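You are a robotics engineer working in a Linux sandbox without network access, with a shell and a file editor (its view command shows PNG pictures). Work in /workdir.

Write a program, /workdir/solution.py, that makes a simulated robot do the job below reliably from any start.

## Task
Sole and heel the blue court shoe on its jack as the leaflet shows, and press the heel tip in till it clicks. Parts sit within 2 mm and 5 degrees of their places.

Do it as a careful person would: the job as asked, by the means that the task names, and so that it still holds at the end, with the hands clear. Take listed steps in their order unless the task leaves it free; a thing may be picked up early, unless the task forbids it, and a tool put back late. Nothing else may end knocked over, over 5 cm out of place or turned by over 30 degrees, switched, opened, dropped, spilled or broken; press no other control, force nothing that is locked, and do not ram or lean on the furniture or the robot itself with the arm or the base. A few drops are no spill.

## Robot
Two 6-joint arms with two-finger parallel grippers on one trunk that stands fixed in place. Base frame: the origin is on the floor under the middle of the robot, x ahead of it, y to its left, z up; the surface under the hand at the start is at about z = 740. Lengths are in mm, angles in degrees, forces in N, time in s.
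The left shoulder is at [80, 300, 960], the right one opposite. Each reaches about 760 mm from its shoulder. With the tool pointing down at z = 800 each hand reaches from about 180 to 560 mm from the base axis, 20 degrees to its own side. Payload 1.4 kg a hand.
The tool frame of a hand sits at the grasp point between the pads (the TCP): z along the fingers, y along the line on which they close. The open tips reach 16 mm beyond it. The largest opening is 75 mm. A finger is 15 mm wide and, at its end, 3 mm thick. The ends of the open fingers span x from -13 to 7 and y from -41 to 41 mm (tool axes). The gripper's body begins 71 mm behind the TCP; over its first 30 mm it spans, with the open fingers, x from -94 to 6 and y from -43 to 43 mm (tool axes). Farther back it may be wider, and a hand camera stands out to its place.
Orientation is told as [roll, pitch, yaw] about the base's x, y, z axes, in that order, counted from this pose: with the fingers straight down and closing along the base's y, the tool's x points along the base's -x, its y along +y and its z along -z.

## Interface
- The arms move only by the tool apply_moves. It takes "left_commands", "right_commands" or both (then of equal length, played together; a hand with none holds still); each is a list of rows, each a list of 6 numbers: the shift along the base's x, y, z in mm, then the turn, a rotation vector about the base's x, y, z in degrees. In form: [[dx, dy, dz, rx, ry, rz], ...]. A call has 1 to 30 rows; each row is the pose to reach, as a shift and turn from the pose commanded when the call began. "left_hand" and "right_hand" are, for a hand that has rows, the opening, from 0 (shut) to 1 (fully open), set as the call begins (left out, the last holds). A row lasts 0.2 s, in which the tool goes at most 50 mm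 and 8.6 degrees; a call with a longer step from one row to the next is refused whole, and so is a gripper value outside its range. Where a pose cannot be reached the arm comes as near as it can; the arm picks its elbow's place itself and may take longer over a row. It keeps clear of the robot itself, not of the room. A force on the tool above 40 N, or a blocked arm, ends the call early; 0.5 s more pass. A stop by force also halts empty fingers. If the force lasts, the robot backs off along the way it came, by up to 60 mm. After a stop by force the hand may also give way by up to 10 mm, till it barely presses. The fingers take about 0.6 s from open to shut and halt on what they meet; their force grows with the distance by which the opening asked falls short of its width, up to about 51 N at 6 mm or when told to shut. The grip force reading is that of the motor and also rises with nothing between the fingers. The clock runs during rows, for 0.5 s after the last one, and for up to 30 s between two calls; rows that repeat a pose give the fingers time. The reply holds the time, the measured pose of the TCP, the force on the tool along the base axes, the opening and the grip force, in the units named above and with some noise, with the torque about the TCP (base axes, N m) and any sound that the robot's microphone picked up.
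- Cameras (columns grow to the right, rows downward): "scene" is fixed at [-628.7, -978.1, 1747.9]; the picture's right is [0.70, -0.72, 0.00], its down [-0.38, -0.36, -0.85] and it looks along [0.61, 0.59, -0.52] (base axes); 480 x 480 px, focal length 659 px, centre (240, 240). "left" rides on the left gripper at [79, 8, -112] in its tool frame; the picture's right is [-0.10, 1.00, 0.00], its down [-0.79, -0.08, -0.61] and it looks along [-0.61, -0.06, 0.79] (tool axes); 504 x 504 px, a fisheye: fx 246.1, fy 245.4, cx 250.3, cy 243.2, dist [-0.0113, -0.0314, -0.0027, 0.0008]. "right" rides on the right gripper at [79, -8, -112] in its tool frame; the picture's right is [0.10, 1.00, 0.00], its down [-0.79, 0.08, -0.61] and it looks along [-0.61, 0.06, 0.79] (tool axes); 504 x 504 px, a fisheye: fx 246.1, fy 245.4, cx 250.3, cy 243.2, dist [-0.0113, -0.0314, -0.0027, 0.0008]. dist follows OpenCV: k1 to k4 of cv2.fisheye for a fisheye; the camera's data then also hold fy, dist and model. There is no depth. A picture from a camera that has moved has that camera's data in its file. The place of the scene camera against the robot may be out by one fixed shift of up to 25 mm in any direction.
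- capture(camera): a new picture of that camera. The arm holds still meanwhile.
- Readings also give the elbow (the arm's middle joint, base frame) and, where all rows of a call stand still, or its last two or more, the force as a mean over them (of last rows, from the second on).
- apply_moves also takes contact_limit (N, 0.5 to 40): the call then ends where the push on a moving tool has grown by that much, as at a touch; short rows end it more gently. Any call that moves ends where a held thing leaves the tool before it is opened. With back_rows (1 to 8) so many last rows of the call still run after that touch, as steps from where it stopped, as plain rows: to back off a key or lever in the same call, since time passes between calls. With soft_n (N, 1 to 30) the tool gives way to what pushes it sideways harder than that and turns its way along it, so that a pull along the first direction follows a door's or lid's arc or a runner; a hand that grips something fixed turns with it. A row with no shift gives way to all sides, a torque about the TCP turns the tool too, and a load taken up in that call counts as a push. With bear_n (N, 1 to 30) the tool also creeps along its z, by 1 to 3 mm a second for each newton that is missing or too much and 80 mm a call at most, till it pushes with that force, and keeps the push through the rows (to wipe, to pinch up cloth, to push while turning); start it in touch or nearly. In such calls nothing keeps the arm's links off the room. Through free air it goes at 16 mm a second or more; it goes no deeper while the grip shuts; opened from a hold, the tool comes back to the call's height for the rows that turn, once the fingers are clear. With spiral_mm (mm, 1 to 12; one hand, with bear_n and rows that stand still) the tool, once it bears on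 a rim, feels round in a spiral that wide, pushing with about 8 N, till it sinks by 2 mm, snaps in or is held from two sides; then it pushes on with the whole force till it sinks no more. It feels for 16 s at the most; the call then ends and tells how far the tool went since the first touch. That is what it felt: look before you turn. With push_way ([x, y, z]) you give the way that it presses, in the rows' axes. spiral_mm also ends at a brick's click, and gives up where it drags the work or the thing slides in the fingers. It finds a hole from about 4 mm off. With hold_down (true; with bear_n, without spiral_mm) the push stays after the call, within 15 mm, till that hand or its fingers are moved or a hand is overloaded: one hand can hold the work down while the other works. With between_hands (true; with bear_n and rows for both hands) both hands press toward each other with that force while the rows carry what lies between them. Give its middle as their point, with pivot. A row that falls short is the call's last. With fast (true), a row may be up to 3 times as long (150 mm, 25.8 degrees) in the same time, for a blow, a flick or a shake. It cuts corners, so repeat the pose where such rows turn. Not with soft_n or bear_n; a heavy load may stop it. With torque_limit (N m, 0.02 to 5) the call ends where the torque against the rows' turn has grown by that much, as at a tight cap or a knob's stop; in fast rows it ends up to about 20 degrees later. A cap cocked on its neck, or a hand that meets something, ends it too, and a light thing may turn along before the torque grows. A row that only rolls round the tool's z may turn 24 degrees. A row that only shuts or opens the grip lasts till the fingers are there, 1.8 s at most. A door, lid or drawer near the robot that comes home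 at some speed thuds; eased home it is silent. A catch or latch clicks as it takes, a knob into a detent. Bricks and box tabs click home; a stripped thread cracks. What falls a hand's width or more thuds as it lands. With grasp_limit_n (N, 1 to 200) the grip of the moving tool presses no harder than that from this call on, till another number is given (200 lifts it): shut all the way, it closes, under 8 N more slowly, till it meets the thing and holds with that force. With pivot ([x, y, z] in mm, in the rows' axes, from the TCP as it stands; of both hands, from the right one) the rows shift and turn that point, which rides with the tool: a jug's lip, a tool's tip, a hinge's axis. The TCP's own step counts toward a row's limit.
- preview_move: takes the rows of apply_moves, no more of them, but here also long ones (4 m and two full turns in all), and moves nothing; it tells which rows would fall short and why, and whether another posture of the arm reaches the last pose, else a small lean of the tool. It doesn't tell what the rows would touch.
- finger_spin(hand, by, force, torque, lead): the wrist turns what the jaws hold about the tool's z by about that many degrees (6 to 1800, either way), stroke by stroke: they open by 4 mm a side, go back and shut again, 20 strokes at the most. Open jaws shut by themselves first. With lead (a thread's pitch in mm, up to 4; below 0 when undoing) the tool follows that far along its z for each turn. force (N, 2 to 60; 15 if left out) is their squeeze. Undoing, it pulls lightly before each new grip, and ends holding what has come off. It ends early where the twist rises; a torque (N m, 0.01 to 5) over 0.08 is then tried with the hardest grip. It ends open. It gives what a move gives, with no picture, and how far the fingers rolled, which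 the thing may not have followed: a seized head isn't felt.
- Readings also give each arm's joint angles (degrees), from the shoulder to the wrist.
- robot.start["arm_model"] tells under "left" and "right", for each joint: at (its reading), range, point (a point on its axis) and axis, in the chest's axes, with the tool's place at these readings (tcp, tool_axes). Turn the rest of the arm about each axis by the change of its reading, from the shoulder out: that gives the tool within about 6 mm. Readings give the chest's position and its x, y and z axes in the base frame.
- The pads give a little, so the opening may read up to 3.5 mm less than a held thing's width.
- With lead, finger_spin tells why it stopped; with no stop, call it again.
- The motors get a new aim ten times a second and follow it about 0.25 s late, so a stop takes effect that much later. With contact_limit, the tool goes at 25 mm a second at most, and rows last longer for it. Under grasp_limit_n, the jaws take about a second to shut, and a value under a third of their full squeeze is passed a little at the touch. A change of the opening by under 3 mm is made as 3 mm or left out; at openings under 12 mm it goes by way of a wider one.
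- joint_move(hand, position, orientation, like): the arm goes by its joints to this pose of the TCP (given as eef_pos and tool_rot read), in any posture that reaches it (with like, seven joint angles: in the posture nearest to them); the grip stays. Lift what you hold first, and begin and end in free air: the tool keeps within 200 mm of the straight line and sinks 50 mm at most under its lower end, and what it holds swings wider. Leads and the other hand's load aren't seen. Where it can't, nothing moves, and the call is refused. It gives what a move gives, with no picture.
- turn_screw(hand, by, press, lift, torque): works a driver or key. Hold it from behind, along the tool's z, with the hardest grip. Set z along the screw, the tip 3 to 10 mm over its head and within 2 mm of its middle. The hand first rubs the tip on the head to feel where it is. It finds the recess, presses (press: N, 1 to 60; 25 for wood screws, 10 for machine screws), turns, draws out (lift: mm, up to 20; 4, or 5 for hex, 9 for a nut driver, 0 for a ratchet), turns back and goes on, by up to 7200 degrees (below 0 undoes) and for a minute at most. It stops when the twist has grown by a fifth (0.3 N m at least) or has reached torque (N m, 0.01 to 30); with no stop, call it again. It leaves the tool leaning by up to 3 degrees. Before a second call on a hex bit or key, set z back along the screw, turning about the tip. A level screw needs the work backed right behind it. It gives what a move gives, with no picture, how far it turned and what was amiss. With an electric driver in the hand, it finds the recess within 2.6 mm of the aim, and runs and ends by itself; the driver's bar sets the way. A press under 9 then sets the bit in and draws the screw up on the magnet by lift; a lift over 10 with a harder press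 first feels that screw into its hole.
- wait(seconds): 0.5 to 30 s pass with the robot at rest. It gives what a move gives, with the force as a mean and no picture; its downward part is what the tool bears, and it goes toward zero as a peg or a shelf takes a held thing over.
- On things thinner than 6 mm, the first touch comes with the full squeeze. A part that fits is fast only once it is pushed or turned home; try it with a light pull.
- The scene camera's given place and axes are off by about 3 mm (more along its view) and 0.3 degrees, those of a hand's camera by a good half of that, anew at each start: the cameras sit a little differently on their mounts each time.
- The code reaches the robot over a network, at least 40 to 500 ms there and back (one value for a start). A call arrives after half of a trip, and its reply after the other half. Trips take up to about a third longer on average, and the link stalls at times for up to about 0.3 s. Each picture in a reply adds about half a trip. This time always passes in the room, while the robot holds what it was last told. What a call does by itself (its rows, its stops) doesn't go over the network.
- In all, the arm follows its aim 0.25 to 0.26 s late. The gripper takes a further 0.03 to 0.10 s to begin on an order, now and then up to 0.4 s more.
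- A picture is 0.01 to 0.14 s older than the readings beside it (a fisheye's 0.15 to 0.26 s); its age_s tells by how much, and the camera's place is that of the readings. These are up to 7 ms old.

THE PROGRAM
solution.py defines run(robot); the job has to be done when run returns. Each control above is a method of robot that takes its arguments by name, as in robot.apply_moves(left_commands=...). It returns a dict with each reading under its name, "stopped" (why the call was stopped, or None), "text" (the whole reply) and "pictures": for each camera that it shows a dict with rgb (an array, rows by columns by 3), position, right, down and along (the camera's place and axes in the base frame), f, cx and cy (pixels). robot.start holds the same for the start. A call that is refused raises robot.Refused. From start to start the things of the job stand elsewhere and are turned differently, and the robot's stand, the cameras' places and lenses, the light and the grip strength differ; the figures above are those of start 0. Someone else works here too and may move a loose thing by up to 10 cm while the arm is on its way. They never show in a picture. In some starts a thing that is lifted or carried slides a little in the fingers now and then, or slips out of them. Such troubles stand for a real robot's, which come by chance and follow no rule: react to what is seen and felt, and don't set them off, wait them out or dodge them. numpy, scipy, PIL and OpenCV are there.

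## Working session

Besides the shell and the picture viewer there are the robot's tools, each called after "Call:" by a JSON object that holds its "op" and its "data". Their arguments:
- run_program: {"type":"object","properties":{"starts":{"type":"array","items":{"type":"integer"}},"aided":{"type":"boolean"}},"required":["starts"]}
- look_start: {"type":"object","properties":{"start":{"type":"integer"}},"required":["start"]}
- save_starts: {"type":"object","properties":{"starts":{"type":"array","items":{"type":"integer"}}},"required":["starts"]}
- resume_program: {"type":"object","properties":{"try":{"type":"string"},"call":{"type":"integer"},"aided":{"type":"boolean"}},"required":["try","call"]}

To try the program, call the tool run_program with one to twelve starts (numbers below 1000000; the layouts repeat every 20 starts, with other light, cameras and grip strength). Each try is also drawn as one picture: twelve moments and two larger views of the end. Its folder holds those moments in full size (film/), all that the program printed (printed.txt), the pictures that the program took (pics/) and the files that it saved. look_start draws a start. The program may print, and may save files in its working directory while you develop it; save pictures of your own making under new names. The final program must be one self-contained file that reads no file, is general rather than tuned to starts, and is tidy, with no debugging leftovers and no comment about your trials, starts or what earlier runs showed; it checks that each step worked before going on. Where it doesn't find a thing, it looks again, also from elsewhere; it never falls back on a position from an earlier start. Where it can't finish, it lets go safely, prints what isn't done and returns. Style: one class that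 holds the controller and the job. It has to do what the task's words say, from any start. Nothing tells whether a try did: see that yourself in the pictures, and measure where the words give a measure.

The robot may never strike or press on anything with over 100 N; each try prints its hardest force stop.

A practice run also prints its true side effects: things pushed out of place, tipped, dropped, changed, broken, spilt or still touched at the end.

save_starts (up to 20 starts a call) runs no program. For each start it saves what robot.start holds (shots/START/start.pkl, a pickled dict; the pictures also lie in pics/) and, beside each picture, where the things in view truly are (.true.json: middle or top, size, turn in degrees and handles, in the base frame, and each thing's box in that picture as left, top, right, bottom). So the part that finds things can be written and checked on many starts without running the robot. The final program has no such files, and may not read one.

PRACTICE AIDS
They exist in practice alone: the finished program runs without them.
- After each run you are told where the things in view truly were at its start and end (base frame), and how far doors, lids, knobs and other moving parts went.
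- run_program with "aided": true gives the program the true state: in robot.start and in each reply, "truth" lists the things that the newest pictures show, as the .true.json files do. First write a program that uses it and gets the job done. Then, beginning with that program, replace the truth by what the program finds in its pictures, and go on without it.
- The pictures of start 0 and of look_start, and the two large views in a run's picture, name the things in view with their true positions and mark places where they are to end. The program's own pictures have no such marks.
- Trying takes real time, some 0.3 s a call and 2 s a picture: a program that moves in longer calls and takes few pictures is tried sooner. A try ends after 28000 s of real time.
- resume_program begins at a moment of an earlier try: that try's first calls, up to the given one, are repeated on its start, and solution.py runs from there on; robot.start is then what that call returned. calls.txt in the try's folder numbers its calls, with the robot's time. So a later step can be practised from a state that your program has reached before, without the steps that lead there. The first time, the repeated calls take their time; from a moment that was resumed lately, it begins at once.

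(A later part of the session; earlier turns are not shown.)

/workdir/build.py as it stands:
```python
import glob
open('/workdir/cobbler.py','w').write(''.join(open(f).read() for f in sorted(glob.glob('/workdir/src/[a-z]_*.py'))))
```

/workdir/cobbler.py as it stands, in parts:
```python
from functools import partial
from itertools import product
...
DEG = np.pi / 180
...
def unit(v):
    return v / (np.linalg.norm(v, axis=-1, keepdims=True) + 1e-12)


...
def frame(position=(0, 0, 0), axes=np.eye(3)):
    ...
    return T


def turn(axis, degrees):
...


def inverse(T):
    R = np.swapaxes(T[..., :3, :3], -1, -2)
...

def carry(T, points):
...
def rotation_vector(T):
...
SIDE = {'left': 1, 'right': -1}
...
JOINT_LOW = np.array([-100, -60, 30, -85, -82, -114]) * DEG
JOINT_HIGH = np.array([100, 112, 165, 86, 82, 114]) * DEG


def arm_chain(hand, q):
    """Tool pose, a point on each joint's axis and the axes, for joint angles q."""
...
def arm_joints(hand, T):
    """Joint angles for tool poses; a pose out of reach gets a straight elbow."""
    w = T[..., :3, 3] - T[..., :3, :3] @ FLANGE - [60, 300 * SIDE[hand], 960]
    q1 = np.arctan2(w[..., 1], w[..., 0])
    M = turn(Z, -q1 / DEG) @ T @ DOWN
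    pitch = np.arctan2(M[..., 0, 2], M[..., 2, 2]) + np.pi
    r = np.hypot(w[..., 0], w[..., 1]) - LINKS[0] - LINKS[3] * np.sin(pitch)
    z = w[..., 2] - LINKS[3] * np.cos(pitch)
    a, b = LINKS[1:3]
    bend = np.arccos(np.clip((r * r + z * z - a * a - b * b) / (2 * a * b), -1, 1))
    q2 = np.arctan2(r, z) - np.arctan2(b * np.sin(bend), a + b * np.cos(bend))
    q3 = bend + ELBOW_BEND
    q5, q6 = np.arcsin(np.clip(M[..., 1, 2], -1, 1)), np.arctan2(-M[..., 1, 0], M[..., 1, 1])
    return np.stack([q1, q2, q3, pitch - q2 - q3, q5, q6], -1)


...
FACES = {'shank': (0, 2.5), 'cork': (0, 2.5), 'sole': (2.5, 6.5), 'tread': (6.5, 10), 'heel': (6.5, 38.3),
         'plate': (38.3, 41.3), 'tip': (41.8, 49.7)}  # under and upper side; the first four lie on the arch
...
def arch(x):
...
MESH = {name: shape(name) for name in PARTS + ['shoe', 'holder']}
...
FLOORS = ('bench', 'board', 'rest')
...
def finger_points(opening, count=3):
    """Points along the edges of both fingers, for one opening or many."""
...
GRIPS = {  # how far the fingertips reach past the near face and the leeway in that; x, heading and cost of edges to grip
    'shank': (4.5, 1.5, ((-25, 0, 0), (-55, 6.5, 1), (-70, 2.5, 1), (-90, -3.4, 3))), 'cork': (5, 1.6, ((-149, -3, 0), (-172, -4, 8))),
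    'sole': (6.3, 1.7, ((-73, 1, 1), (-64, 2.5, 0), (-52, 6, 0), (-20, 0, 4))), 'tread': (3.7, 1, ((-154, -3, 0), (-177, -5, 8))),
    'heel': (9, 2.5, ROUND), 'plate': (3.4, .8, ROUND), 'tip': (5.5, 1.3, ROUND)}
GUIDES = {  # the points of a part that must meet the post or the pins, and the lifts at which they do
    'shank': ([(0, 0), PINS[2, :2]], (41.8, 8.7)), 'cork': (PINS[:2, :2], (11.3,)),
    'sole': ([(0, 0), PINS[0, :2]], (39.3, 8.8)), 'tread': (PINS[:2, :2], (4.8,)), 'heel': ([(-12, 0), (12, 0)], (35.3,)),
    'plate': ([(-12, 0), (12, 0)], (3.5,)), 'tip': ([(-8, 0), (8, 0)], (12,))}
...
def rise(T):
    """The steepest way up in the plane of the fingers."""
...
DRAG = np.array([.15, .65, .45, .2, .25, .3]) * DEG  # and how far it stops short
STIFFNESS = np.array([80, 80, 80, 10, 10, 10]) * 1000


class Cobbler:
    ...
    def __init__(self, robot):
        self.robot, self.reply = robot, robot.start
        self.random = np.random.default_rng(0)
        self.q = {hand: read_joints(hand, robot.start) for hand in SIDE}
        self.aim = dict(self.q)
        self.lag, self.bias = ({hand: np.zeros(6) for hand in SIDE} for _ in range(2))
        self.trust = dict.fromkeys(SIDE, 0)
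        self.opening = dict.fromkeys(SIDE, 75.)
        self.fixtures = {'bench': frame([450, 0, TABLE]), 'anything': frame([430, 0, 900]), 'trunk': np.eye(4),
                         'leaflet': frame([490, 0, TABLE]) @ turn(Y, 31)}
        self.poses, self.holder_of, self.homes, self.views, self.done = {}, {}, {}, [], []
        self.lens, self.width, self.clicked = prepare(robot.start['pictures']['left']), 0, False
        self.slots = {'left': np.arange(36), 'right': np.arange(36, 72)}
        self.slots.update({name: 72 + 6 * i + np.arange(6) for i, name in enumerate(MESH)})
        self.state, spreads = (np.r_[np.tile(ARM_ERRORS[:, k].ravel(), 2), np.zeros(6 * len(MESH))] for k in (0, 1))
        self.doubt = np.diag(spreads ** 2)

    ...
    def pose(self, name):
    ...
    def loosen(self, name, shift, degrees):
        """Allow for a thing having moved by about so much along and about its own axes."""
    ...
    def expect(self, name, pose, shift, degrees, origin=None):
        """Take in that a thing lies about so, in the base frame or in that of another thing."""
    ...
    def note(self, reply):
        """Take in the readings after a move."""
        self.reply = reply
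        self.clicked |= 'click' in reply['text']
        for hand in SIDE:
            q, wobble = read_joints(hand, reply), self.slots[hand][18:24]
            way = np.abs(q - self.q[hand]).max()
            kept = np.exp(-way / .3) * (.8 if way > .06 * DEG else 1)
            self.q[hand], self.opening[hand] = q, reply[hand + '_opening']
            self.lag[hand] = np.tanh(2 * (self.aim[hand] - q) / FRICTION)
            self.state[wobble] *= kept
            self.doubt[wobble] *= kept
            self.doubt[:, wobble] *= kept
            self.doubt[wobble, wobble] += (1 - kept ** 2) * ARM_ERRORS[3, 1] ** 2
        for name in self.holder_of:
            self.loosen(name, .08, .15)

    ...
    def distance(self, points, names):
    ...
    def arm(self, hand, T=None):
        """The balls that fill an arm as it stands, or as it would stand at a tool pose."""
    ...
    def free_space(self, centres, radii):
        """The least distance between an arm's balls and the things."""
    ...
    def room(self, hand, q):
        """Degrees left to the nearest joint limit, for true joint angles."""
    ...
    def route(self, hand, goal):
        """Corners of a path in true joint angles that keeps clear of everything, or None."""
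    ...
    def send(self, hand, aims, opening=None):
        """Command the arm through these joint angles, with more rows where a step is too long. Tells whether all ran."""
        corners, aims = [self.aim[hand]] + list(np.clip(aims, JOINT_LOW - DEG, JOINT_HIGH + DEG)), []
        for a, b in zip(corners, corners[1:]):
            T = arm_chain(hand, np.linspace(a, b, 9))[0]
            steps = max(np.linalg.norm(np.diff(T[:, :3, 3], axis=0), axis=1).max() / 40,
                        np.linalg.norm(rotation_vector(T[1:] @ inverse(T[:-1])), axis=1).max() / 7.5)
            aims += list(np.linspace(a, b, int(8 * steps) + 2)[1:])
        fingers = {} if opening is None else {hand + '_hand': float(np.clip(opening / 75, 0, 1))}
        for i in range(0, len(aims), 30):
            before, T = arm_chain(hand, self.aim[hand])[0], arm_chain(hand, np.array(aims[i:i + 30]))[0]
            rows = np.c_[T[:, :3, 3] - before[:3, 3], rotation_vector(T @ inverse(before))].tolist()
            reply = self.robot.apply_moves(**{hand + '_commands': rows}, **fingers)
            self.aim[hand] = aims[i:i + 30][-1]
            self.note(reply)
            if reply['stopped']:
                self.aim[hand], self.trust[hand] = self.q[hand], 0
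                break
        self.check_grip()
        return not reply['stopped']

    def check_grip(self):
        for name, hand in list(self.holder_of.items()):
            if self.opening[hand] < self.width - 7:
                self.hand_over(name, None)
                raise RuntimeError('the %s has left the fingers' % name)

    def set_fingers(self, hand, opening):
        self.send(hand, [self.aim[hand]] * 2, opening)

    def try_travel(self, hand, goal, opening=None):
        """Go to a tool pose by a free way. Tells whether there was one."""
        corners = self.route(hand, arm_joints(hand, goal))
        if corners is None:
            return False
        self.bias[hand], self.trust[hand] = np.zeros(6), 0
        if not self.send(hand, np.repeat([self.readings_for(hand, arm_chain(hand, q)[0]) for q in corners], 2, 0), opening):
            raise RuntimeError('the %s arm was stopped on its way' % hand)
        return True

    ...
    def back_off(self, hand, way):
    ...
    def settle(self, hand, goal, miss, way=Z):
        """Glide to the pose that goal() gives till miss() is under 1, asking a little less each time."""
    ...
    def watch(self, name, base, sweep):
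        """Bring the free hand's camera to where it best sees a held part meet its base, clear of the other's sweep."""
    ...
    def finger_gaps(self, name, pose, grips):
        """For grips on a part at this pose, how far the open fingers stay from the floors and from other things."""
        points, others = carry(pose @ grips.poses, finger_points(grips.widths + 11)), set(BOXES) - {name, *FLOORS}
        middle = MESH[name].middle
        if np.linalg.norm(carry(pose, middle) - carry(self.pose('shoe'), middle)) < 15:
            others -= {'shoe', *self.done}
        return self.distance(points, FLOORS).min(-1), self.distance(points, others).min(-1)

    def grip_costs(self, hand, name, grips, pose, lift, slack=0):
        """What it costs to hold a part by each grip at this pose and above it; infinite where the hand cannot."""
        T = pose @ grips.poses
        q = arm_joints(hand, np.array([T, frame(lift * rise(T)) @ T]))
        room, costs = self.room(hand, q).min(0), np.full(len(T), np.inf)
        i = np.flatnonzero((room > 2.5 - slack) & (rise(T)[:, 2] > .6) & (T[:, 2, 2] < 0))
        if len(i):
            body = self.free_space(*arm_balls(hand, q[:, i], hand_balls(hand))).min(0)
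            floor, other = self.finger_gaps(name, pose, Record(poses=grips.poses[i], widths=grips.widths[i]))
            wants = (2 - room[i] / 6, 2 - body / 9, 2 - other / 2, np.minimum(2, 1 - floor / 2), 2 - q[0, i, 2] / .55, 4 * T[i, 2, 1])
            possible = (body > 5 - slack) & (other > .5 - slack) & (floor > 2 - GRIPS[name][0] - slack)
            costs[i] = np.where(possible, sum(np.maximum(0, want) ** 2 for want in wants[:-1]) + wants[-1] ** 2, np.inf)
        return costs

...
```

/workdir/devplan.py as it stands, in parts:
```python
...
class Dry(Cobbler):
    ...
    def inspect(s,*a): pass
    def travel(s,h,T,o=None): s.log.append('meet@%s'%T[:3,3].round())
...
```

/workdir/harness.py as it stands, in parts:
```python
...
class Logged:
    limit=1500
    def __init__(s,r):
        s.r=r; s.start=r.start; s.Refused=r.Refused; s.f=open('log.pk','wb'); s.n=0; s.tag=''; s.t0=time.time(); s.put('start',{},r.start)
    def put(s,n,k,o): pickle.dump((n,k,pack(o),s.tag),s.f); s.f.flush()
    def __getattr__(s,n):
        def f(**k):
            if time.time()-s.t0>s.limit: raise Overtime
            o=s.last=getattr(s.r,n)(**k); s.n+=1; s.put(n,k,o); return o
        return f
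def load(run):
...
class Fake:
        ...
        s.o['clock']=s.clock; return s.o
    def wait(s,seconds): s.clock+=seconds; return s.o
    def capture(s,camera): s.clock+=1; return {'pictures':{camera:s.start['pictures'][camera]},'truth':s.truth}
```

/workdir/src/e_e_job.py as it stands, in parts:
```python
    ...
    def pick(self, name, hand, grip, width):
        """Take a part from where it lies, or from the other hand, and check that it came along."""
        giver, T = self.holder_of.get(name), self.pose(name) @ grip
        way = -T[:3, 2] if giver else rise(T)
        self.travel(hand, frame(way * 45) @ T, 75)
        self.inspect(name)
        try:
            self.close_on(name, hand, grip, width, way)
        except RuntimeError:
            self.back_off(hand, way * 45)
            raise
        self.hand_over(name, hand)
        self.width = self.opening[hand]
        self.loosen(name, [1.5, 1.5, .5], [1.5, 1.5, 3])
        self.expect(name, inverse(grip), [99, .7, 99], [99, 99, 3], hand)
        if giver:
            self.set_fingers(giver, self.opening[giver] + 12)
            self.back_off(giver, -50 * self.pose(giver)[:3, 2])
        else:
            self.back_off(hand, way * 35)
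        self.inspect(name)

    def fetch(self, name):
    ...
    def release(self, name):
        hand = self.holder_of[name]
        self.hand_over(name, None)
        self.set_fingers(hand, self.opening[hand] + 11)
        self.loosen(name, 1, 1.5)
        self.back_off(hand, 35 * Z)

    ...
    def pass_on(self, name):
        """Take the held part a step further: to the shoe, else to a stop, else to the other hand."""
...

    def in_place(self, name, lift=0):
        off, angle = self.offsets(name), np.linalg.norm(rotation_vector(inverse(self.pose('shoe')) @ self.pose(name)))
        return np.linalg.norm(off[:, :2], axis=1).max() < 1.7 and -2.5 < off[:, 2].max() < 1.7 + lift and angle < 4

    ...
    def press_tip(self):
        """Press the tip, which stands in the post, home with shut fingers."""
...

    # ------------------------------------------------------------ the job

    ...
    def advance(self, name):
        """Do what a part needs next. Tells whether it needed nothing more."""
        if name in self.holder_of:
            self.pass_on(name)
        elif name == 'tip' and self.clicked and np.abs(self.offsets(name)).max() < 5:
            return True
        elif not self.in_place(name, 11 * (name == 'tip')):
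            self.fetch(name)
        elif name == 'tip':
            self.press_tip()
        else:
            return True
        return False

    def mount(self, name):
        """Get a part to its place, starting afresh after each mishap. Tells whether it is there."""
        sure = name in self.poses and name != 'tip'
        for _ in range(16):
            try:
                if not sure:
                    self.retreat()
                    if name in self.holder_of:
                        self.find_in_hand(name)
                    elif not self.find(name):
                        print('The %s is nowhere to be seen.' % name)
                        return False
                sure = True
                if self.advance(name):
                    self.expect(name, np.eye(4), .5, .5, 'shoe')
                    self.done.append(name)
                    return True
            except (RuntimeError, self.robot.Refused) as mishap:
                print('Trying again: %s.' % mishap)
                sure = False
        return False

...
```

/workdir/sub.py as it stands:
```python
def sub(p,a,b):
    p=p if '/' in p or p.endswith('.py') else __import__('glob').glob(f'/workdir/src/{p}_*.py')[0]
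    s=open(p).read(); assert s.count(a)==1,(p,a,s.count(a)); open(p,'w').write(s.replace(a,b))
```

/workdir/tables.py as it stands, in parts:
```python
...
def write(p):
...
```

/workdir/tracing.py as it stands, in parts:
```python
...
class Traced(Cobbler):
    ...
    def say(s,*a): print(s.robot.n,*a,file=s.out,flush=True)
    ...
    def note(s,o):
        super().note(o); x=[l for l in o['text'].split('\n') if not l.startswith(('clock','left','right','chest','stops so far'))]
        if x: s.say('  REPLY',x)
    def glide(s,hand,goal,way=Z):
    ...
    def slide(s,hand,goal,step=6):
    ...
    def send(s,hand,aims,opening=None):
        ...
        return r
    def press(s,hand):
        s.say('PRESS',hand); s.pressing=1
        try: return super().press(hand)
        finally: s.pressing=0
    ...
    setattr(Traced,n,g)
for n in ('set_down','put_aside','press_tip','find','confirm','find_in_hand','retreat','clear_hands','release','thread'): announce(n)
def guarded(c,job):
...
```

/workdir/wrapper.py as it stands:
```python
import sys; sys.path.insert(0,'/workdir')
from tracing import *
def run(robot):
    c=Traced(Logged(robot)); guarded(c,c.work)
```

```bash
cd /workdir
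python3 - <<'E'
from sub import sub
sub('a',"""JOINT_HIGH = np.array([100, 112, 165, 86, 82, 114]) * DEG
""","""JOINT_HIGH = np.array([100, 112, 163, 86, 82, 114]) * DEG
JOINT_SPARE = np.array([9, 5, 11, 1.5, 5, 3.5]) * DEG  # how far a move may go beyond these limits of a plan
""")
sub('a',"a pose out of reach gets a straight elbow","a pose out of reach gets a nearly straight elbow")
sub('a',"/ (2 * a * b), -1, 1))\n    q2","/ (2 * a * b), -1, .995))\n    q2")
sub('e_b',"np.clip(aims, JOINT_LOW - DEG, JOINT_HIGH + DEG)","np.clip(aims, JOINT_LOW - JOINT_SPARE, JOINT_HIGH + JOINT_SPARE)")
sub('e_b',"""                self.aim[hand], self.trust[hand] = self.q[hand], 0
                break
        self.check_grip()
        return not reply['stopped']
""","""                self.aim[hand], self.trust[hand] = self.q[hand], 0
                self.adrift.add(hand)
                break
        self.check_grip()
        return not reply['stopped']

    def anchor(self, hand):
        \"\"\"After a stop the commanded pose is not known exactly; make it the one that is read.\"\"\"
        self.adrift.discard(hand)
        self.aim[hand] = self.q[hand]
        position, orientation, like = (list(self.reply[hand + key]) for key in ('_eef_pos', '_tool_rot', '_joint angles'))
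        self.note(self.robot.joint_move(hand=hand, position=position, orientation=orientation, like=like))
""")
sub('e_b',"""        corners = self.route(hand, arm_joints(hand, goal))
        if corners is None:""","""        if hand in self.adrift and self.free_space(*self.arm(hand)) > 10:
            self.anchor(hand)
        corners = self.route(hand, arm_joints(hand, goal))
        if corners is None:""")
sub('e_a',"""        self.trust = dict.fromkeys(SIDE, 0)
""","""        self.trust, self.adrift = dict.fromkeys(SIDE, 0), set(SIDE)
""")
sub('e_a',"self.poses, self.holder_of, self.homes, self.views, self.done = {}, {}, {}, [], []","self.poses, self.holder_of, self.homes, self.views, self.attempts, self.done = {}, {}, {}, [], [], []")
sub('e_a',"self.clicked |= 'click' in reply['text']","self.clicked |= any(sound in str(reply.get('heard')) for sound in ('snap', 'click'))")
# planning
sub('e_d',"""        middle = MESH[name].middle
        if np.linalg.norm(carry(pose, middle) - carry(self.pose('shoe'), middle)) < 15:
            others -= {'shoe', *self.done}
        return self.distance(points, FLOORS).min(-1), self.distance(points, others).min(-1)
""","""        floor, middle = self.distance(points, FLOORS).min(-1), MESH[name].middle
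        if np.linalg.norm(carry(pose, middle) - carry(self.pose('shoe'), middle)) < 15:
            floor, others = np.minimum(floor, np.ptp(FACES[name]) - GRIPS[name][0]), others - {'shoe', *self.done}
        return floor, self.distance(points, others).min(-1)

    def repeats(self, hand, T):
        \"\"\"How often the hand has already tried about each of these tool poses with the part at hand.\"\"\"
        return sum(((np.linalg.norm(T[:, :3, 3] - old[:3, 3], axis=1) < 20) & ((T * old)[:, :3, :3].sum((1, 2)) > 2.95)
                    for tried, old in self.attempts if tried == hand), np.zeros(len(T)))
""")
sub('e_d',"""        room, costs = self.room(hand, q).min(0), np.full(len(T), np.inf)
        i = np.flatnonzero((room > 2.5 - slack) & (rise(T)[:, 2] > .6) & (T[:, 2, 2] < 0))""","""        room, repeats, costs = self.room(hand, q).min(0), self.repeats(hand, T), np.full(len(T), np.inf)
        i = np.flatnonzero((room > 2.5 - slack) & (rise(T)[:, 2] > .6) & (T[:, 2, 2] < 0) & (repeats < 4))""")
sub('e_d',"""+ wants[-1] ** 2, np.inf)
        return costs""","""+ wants[-1] ** 2, np.inf)
        return costs + 4 * repeats ** 2""")
# job
sub('e_e',"""        way = -T[:3, 2] if giver else rise(T)
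""","""        way = -T[:3, 2] if giver else rise(T)
        self.attempts.append((hand, T))
""")
sub('e_e',"""        self.loosen(name, 1, 1.5)
        self.back_off(hand, 35 * Z)""","""        self.loosen(name, [1, 1, 4], 2.5)
        self.back_off(hand, 35 * Z)""")
s=open('src/e_e_job.py').read()
a=s.index("    def in_place("); b=s.index("    # ------------------------------------------------------------ the job")
s=s[:a]+'''    def in_place(self, name):
        off, angle = self.offsets(name), np.linalg.norm(rotation_vector(inverse(self.pose('shoe')) @ self.pose(name)))
        return np.linalg.norm(off[:, :2], axis=1).max() < 1.7 and -2.5 < off[:, 2].max() < 1.9 and angle < 4

    def overhang(self, name):
        """How far the fingertips stand out under the part that they hold."""
        tips = carry(inverse(self.poses[name]), finger_points(self.width))
        return FACES[name][0] - (tips[:, 2] - arch(tips[:, 0])).min()

    def thread(self, name, lift, goal, offsets):
        """Line a held part up just above the post, pins or hole that it meets at this lift, and lower it on."""
        def miss():
            off = offsets() - hover
            return max(np.linalg.norm(off[:, :2], axis=1).max() / .6, abs(off[:, 2].mean()) / 1.6)

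        hand = self.holder_of[name]
        for attempt in range(5):
            hover = carry(turn(Z, 120 * attempt), [.8 * (attempt > 1), 0, lift + 2.5])
            for _ in range(3):
                self.settle(hand, lambda: goal(hover), miss)
                self.inspect(name)
                if miss() < 1.4:
                    break
            if miss() > 4:
                break
            for depth in (8, 15):
                self.slide(hand, goal(hover - depth * Z), 2.5)
                self.loosen(name, .3, 1)
                self.inspect(name)
                if offsets()[:, 2].max() < max(lift - min(3, lift / 3), self.overhang(name) + 1):
                    return
            self.back_off(hand, 9 * Z)
            self.inspect(name)
        raise RuntimeError('the %s does not go on' % name)

    def fit(self, name, base, seat):
        """Thread the held part on the shoe (or the tip into its holder) and let go of it on its seat."""
        def goal(shift):
            return self.pose(base) @ frame(shift) @ seat @ inverse(self.poses[name])

        def offsets():
            return self.offsets(name, base, seat)

        hand, lifts = self.holder_of[name], GUIDES[name][1]
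        self.attempts.append((hand, goal(0 * Z)))
        self.travel(hand, goal((lifts[0] + 25) * Z))
        self.inspect(name)
        self.glide(hand, goal((lifts[0] + 14) * Z))
        self.watch(name, base, [goal(0 * Z), goal(max(45, lifts[0] + 25) * Z)])
        self.inspect(name)
        for lift in lifts:
            self.slide(hand, goal((lift + 7) * Z))
            self.inspect(name)
            self.thread(name, lift, goal, offsets)
        if (name, base) == ('tip', 'shoe'):
            self.press(hand)
        else:
            for depth in (2, 5, 10):
                self.slide(hand, goal(-depth * Z), 4)
                self.inspect(name)
                if offsets()[:, 2].max() < max(2.5, self.overhang(name) + 3.5):
                    break
            if base == 'holder' and offsets()[:, 2].max() > 5:
                raise RuntimeError('the tip does not sit in its holder')
        self.release(name)
        self.expect(name, seat, [1, 1, 2], [2, 2, 5], base)
        self.inspect(name)
        if base == 'shoe' and not self.in_place(name):
            raise RuntimeError('the %s does not seem to sit right' % name)

    def press(self, hand):
        """Push the held tip down, harder step by step, till it clicks; a leaning hand pushes a little forward, too."""
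        q, self.clicked = self.q[hand], False
        T, points, axes = arm_chain(hand, q)
        reach = carry(T, 13 * Z) - points
        way = -Z + unit(reach[4] * [1, 1, 0]) * np.clip(np.linalg.norm(reach[4, :2]) / 230 - .3, 0, .22)
        give = np.cross(axes, reach) @ way / STIFFNESS
        for force in (6, 12, 17, 21, 25, 30):
            self.send(hand, [q + give * force] * 3)
            if self.clicked:
                break
        self.send(hand, np.linspace(self.aim[hand], self.q[hand], 5)[1:])
        self.loosen('tip', 1, 4)
        if not self.clicked:
            raise RuntimeError('the tip has not clicked')

'''+s[b:]
open('src/e_e_job.py','w').write(s)
sub('e_e',"""        if name in self.holder_of:
            self.pass_on(name)
        elif name == 'tip' and self.clicked and np.abs(self.offsets(name)).max() < 5:
            return True
        elif not self.in_place(name, 11 * (name == 'tip')):
            self.fetch(name)
        elif name == 'tip':
            self.press_tip()
        else:
            return True
        return False
""","""        if name in self.holder_of:
            self.pass_on(name)
        elif self.clicked and np.abs(self.offsets(name)).max() < 5 if name == 'tip' else self.in_place(name):
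            return True
        else:
            self.fetch(name)
        return False
""")
sub('e_e',"""        sure = name in self.poses and name != 'tip'
        for _ in range(16):
            try:""","""        sure, self.attempts = name in self.poses and name != 'tip', []
        for _ in range(20):
            if self.reply['clock'] > PATIENCE:
                break
            try:""")
sub('e_a',"""STIFFNESS = np.array([80, 80, 80, 10, 10, 10]) * 1000
""","""STIFFNESS = np.array([80, 80, 80, 10, 10, 10]) * 1000  # N mm for each radian that a joint trails its aim
PATIENCE = 2000  # seconds after which nothing new is begun
""")
sub('tracing.py',"'put_aside','press_tip',","'put_aside','anchor',")
sub('harness.py',"limit=1500","limit=3600")
sub('tracing.py',"if x: s.say('  REPLY',x)","if x: s.say('  REPLY',[y[:90] for y in x])")
E
python3 build.py; grep -n "REPLY" tracing.py | cut -c1-200; cat devplan.py | head -40; tail -5 start0/pics/000_left.json; python3 - <<'E'
import pickle
s=pickle.load(open('/workdir/shots/0/start.pkl','rb')); print({k:type(v) for k,v in s.items()}); print(s['left_eef_pos'],s['left_joint angles'])
E
```

```text
32:        if x: s.say('  REPLY',[y[:90] for y in x])
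"""dev only: dry run of the planner on the states of run 013"""
import sys; sys.path.insert(0,'/workdir')
from ds13 import *
def g(T): return 'z%s y%s'%(T[:3,2].round(1),T[:3,1].round(1))
class Dry(Cobbler):
    def park(s,h): pass
    def inspect(s,*a): pass
    def travel(s,h,T,o=None): s.log.append('meet@%s'%T[:3,3].round())
    def pick(s,n,h,grip,w):
        s.poses[n]=inverse(grip); s.holder_of[n]=h; s.width=w-1.5; s.opening[h]=w; s.log.append('%s x%.0f lean%.0f%s'%(h[0],carry(grip,13*Z)[0],np.arccos(-grip[2,2])/DEG,'X' if abs(grip[0,1])>.7 else ''))
    def fit(s,n,base,seat): s.log.append(base); s.poses[n]=s.pose(base)@seat; s.opening[s.holder_of.pop(n)]=75; s.clicked=base=='shoe'
    def set_down(s,n,T): s.log.append('down%s'%carry(inverse(s.pose('shoe'))@T,MESH[n].middle)[:2].round()); s.poses[n]=T; s.opening[s.holder_of.pop(n)]=75
    def put_aside(s,n): raise RuntimeError('aside')
def load_dry(s,shift=(0,0,0)):
    c,T,off,V=data(s); c.__class__=Dry; c.homes={}; c.clicked=False; c.done=[]
    p=f'/workdir/v/tip{s}.pk'
    if not os.path.exists(p): pickle.dump(c.identify('tip',[(truepose(T['tip'],off)[0],V['tip'][:4])]).pose,open(p,'wb'))
    c.put('tip',pickle.load(open(p,'rb')),np.eye(6)*1e-4)
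    for k in SUPPORTS:
        if k in c.poses and c.rest_level(k)==SUPPORTS[k][0]: c.homes[k]=c.pose(k)
    c.place_stands()
    for D in (c.poses,c.homes,c.fixtures):
        for k in D: D[k]=frame(shift)@D[k]
    c.fixtures['trunk']=np.eye(4)
    return c
def chain(c,n):
    c.log=[]; t=time.process_time()
    try:
        for _ in range(7):
            if c.advance(n): break
    except RuntimeError as e: c.log.append('FAIL'); c.holder_of={}; c.poses[n]=c.pose('shoe')
    c.done.append(n); return n+': '+','.join(c.log[:-1] if c.log[-1]=='shoe' else c.log)+(' %.0fs'%(time.process_time()-t))*int(time.process_time()-t>5)
if __name__=='__main__':
    for s in map(int,sys.argv[1:]):
        c=load_dry(s); print(s%20,(c.pose('shoe')[:2,3]-[90.7,0]).round(),' | '.join(chain(c,n) if n in c.poses else n+' ?' for n in PARTS),flush=True)
{"position": [318.0, 308.2, 996.1], "right": [0.1007, 0.9949, 0.0052], "down": [0.7803, -0.0823, 0.62], "along": [0.6172, -0.0584, -0.7846], "f": 246.1, "cx": 250.3, "cy": 243.2, "fy": 245.4, "dist": [-0.0113, -0.0314, -0.0027, 0.0008], "model": "fisheye", "age_s": 0.177}{'stopped': <class 'NoneType'>, 'text': <class 'str'>, 'clock': <class 'float'>, 'left_eef_pos': <class 'list'>, 'left_tool_rot': <class 'list'>, 'left_wrist_force': <class 'list'>, 'left_ft_torque': <class 'list'>, 'left_opening': <class 'float'>, 'left_finger_force': <class 'float'>, 'left_joint angles': <class 'list'>, 'left_elbow': <class 'list'>, 'right_eef_pos': <class 'list'>, 'right_tool_rot': <class 'list'>, 'right_wrist_force': <class 'list'>, 'right_ft_torque': <class 'list'>, 'right_opening': <class 'float'>, 'right_finger_force': <class 'float'>, 'right_joint angles': <class 'list'>, 'right_elbow': <class 'list'>, 'chest position': <class 'list'>, 'chest axes': <class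 'list'>, 'pictures': <class 'dict'>, 'arm_model': <class 'dict'>}
[399.5, 300.9, 885.2] [0.0, 26.7, 0.0, 93.2, 59.5, 90.2, -0.3]
```

```bash
cd /workdir && python3 - <<'E'
from sub import sub
sub('e_e',"""        elif self.clicked and np.abs(self.offsets(name)).max() < 5 if name == 'tip' else self.in_place(name):
            return True
        else:""","""        elif self.in_place(name) and (self.clicked or name != 'tip'):
            return True
        elif self.clicked:
            raise RuntimeError('the tip has clicked but is not seen in its place')
        else:""")
sub('e_e',"q, self.clicked = self.q[hand], False","q = self.q[hand]")
sub('e_a',"self.clicked |= any(sound in str(reply.get('heard')) for sound in ('snap', 'click'))","self.clicked |= 'tip' in self.holder_of and any(sound in str(reply.get('heard')) for sound in ('snap', 'click'))")
sub('e_b',"""        self.adrift.discard(hand)
        self.aim[hand] = self.q[hand]
        position, orientation, like = (list(self.reply[hand + key]) for key in ('_eef_pos', '_tool_rot', '_joint angles'))
        self.note(self.robot.joint_move(hand=hand, position=position, orientation=orientation, like=like))
""","""        position, orientation, like = (self.reply[hand + key] for key in ('_eef_pos', '_tool_rot', '_joint angles'))
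        with suppress(self.robot.Refused):
            reply = self.robot.joint_move(hand=hand, position=position, orientation=orientation, like=like)
            self.aim[hand] = self.q[hand]
            self.adrift.discard(hand)
            self.note(reply)
""")
sub('a',"from functools import partial","from contextlib import suppress\nfrom functools import partial")
sub('harness.py',"    def wait(s,seconds)","    def joint_move(s,**k): return s.o\n    def wait(s,seconds)")
sub('devplan.py',"c.clicked=False; c.done=[]","c.clicked=False; c.done=[]; c.attempts=[]")
sub('devplan.py',"s.clicked=base=='shoe'","s.clicked=base=='shoe' and n=='tip'")
sub('tracing.py',"('clock','left','right','chest','stops so far'))]","('clock','left','right','chest','stops so far')) and l]")
sub('tracing.py',"    def press(s,hand):","""    def anchor(s,hand):
        a=s.pose(hand); t=s.reply['clock']; super().anchor(hand); s.say(' anchor',hand[0],f(s.pose(hand)[:3,3]-a[:3,3]),hand in s.adrift,'%.1fs'%(s.reply['clock']-t))
    def press(s,hand):""")
sub('tracing.py',"'put_aside','anchor',","'put_aside',")
E
sed -n 28,33p tracing.py; python3 build.py; cp wrapper.py solution.py; cat fake.py; timeout 500 python3 devplan.py 20 21 24 38 2>&1 | cut -c1-400
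```

```text
        v=s.views[-1]; pickle.dump((s.robot.n,hand,v.pose,{k:s.pose(k) for k in [*s.poses,*SIDE]},v.balls,dict(s.opening),dict(s.q),dict(s.lag),s.state.copy(),s.cur),s.est); s.est.flush()
        return r
    def note(s,o):
        super().note(o); x=[l for l in o['text'].split('\n') if not l.startswith(('clock','left','right','chest','stops so far')) and l]
        if x: s.say('  REPLY',[y[:90] for y in x])
    def glide(s,hand,goal,way=Z):
import sys,os; sys.path.insert(0,'/workdir'); from harness import *
import solution; os.chdir('/tmp')
for n in sys.argv[1:]:
    t=time.time(); r=Fake(n); solution.run(r); print(n,'clock %.0f cpu %.1f'%(r.clock,time.time()-t))
0 [418. -30.] shank: l x-23 lean28 | cork: r x-149 lean5 | sole: r x-62 lean20 | tread: r x-154 lean5 | heel: r x-5 lean25 | plate: r x-5 lean23 | tip: r x-1 lean170X,meet@[409.  26. 972.],l x-5 lean35
1 [377. -33.] shank: l x-23 lean20 | cork: r x-149 lean5 | sole: r x-62 lean13 | tread: r x-154 lean5 | heel: r x-6 lean15 | plate: r x-6 lean15 | tip: r x6 lean75,FAIL
4 [535.  76.] shank: l x-67 lean30 | cork: l x-147 lean23 | sole: l x-62 lean30 | tread: r x-152 lean38 | heel: r x-1 lean20X,down[ -97. -119.],l x-5 lean40 | plate: r x-6 lean15,down[ -97. -119.],l x-5 lean40 | tip: r x-7 lean5,holder,l x-5 lean40
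18 [525. -25.] shank: l x-67 lean40 | cork: r x-148 lean15 | sole: l x-71 lean40 | tread: r x-152 lean23 | heel: r x-1 lean23X,down[ -25. -185.],r x-5 lean45 | plate: r x-5 lean43 | tip: r x-8 lean15,holder,r x-5 lean45
```

```bash
cd /workdir && timeout 300 python3 fake.py 0 2>&1 | tail -5 | cut -c1-200; ls -l --time-style=full-iso runs/013_start*/log.pk runs/013_start*/solution.py | awk '{print $7,$9}' | cut -c1-8,19- | head -30
```

```text
Stopping: the shoe is not to be seen.
Not done: shank, cork, sole, tread, heel, plate, tip.
0 clock 51 cpu 8.4
02:03:01 runs/013_start20/log.pk
02:01:31 runs/013_start20/solution.py
02:03:05 runs/013_start21/log.pk
02:01:32 runs/013_start21/solution.py
02:02:49 runs/013_start22/log.pk
02:01:05 runs/013_start22/solution.py
02:02:46 runs/013_start23/log.pk
02:00:41 runs/013_start23/solution.py
02:02:54 runs/013_start24/log.pk
02:01:07 runs/013_start24/solution.py
02:02:53 runs/013_start28/log.pk
02:00:41 runs/013_start28/solution.py
02:03:27 runs/013_start29/log.pk
02:01:34 runs/013_start29/solution.py
02:03:01 runs/013_start31/log.pk
02:01:06 runs/013_start31/solution.py
02:02:54 runs/013_start34/log.pk
02:01:05 runs/013_start34/solution.py
02:03:19 runs/013_start35/log.pk
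02:01:32 runs/013_start35/solution.py
02:02:51 runs/013_start36/log.pk
02:00:41 runs/013_start36/solution.py
02:02:52 runs/013_start38/log.pk
02:00:42 runs/013_start38/solution.py
```

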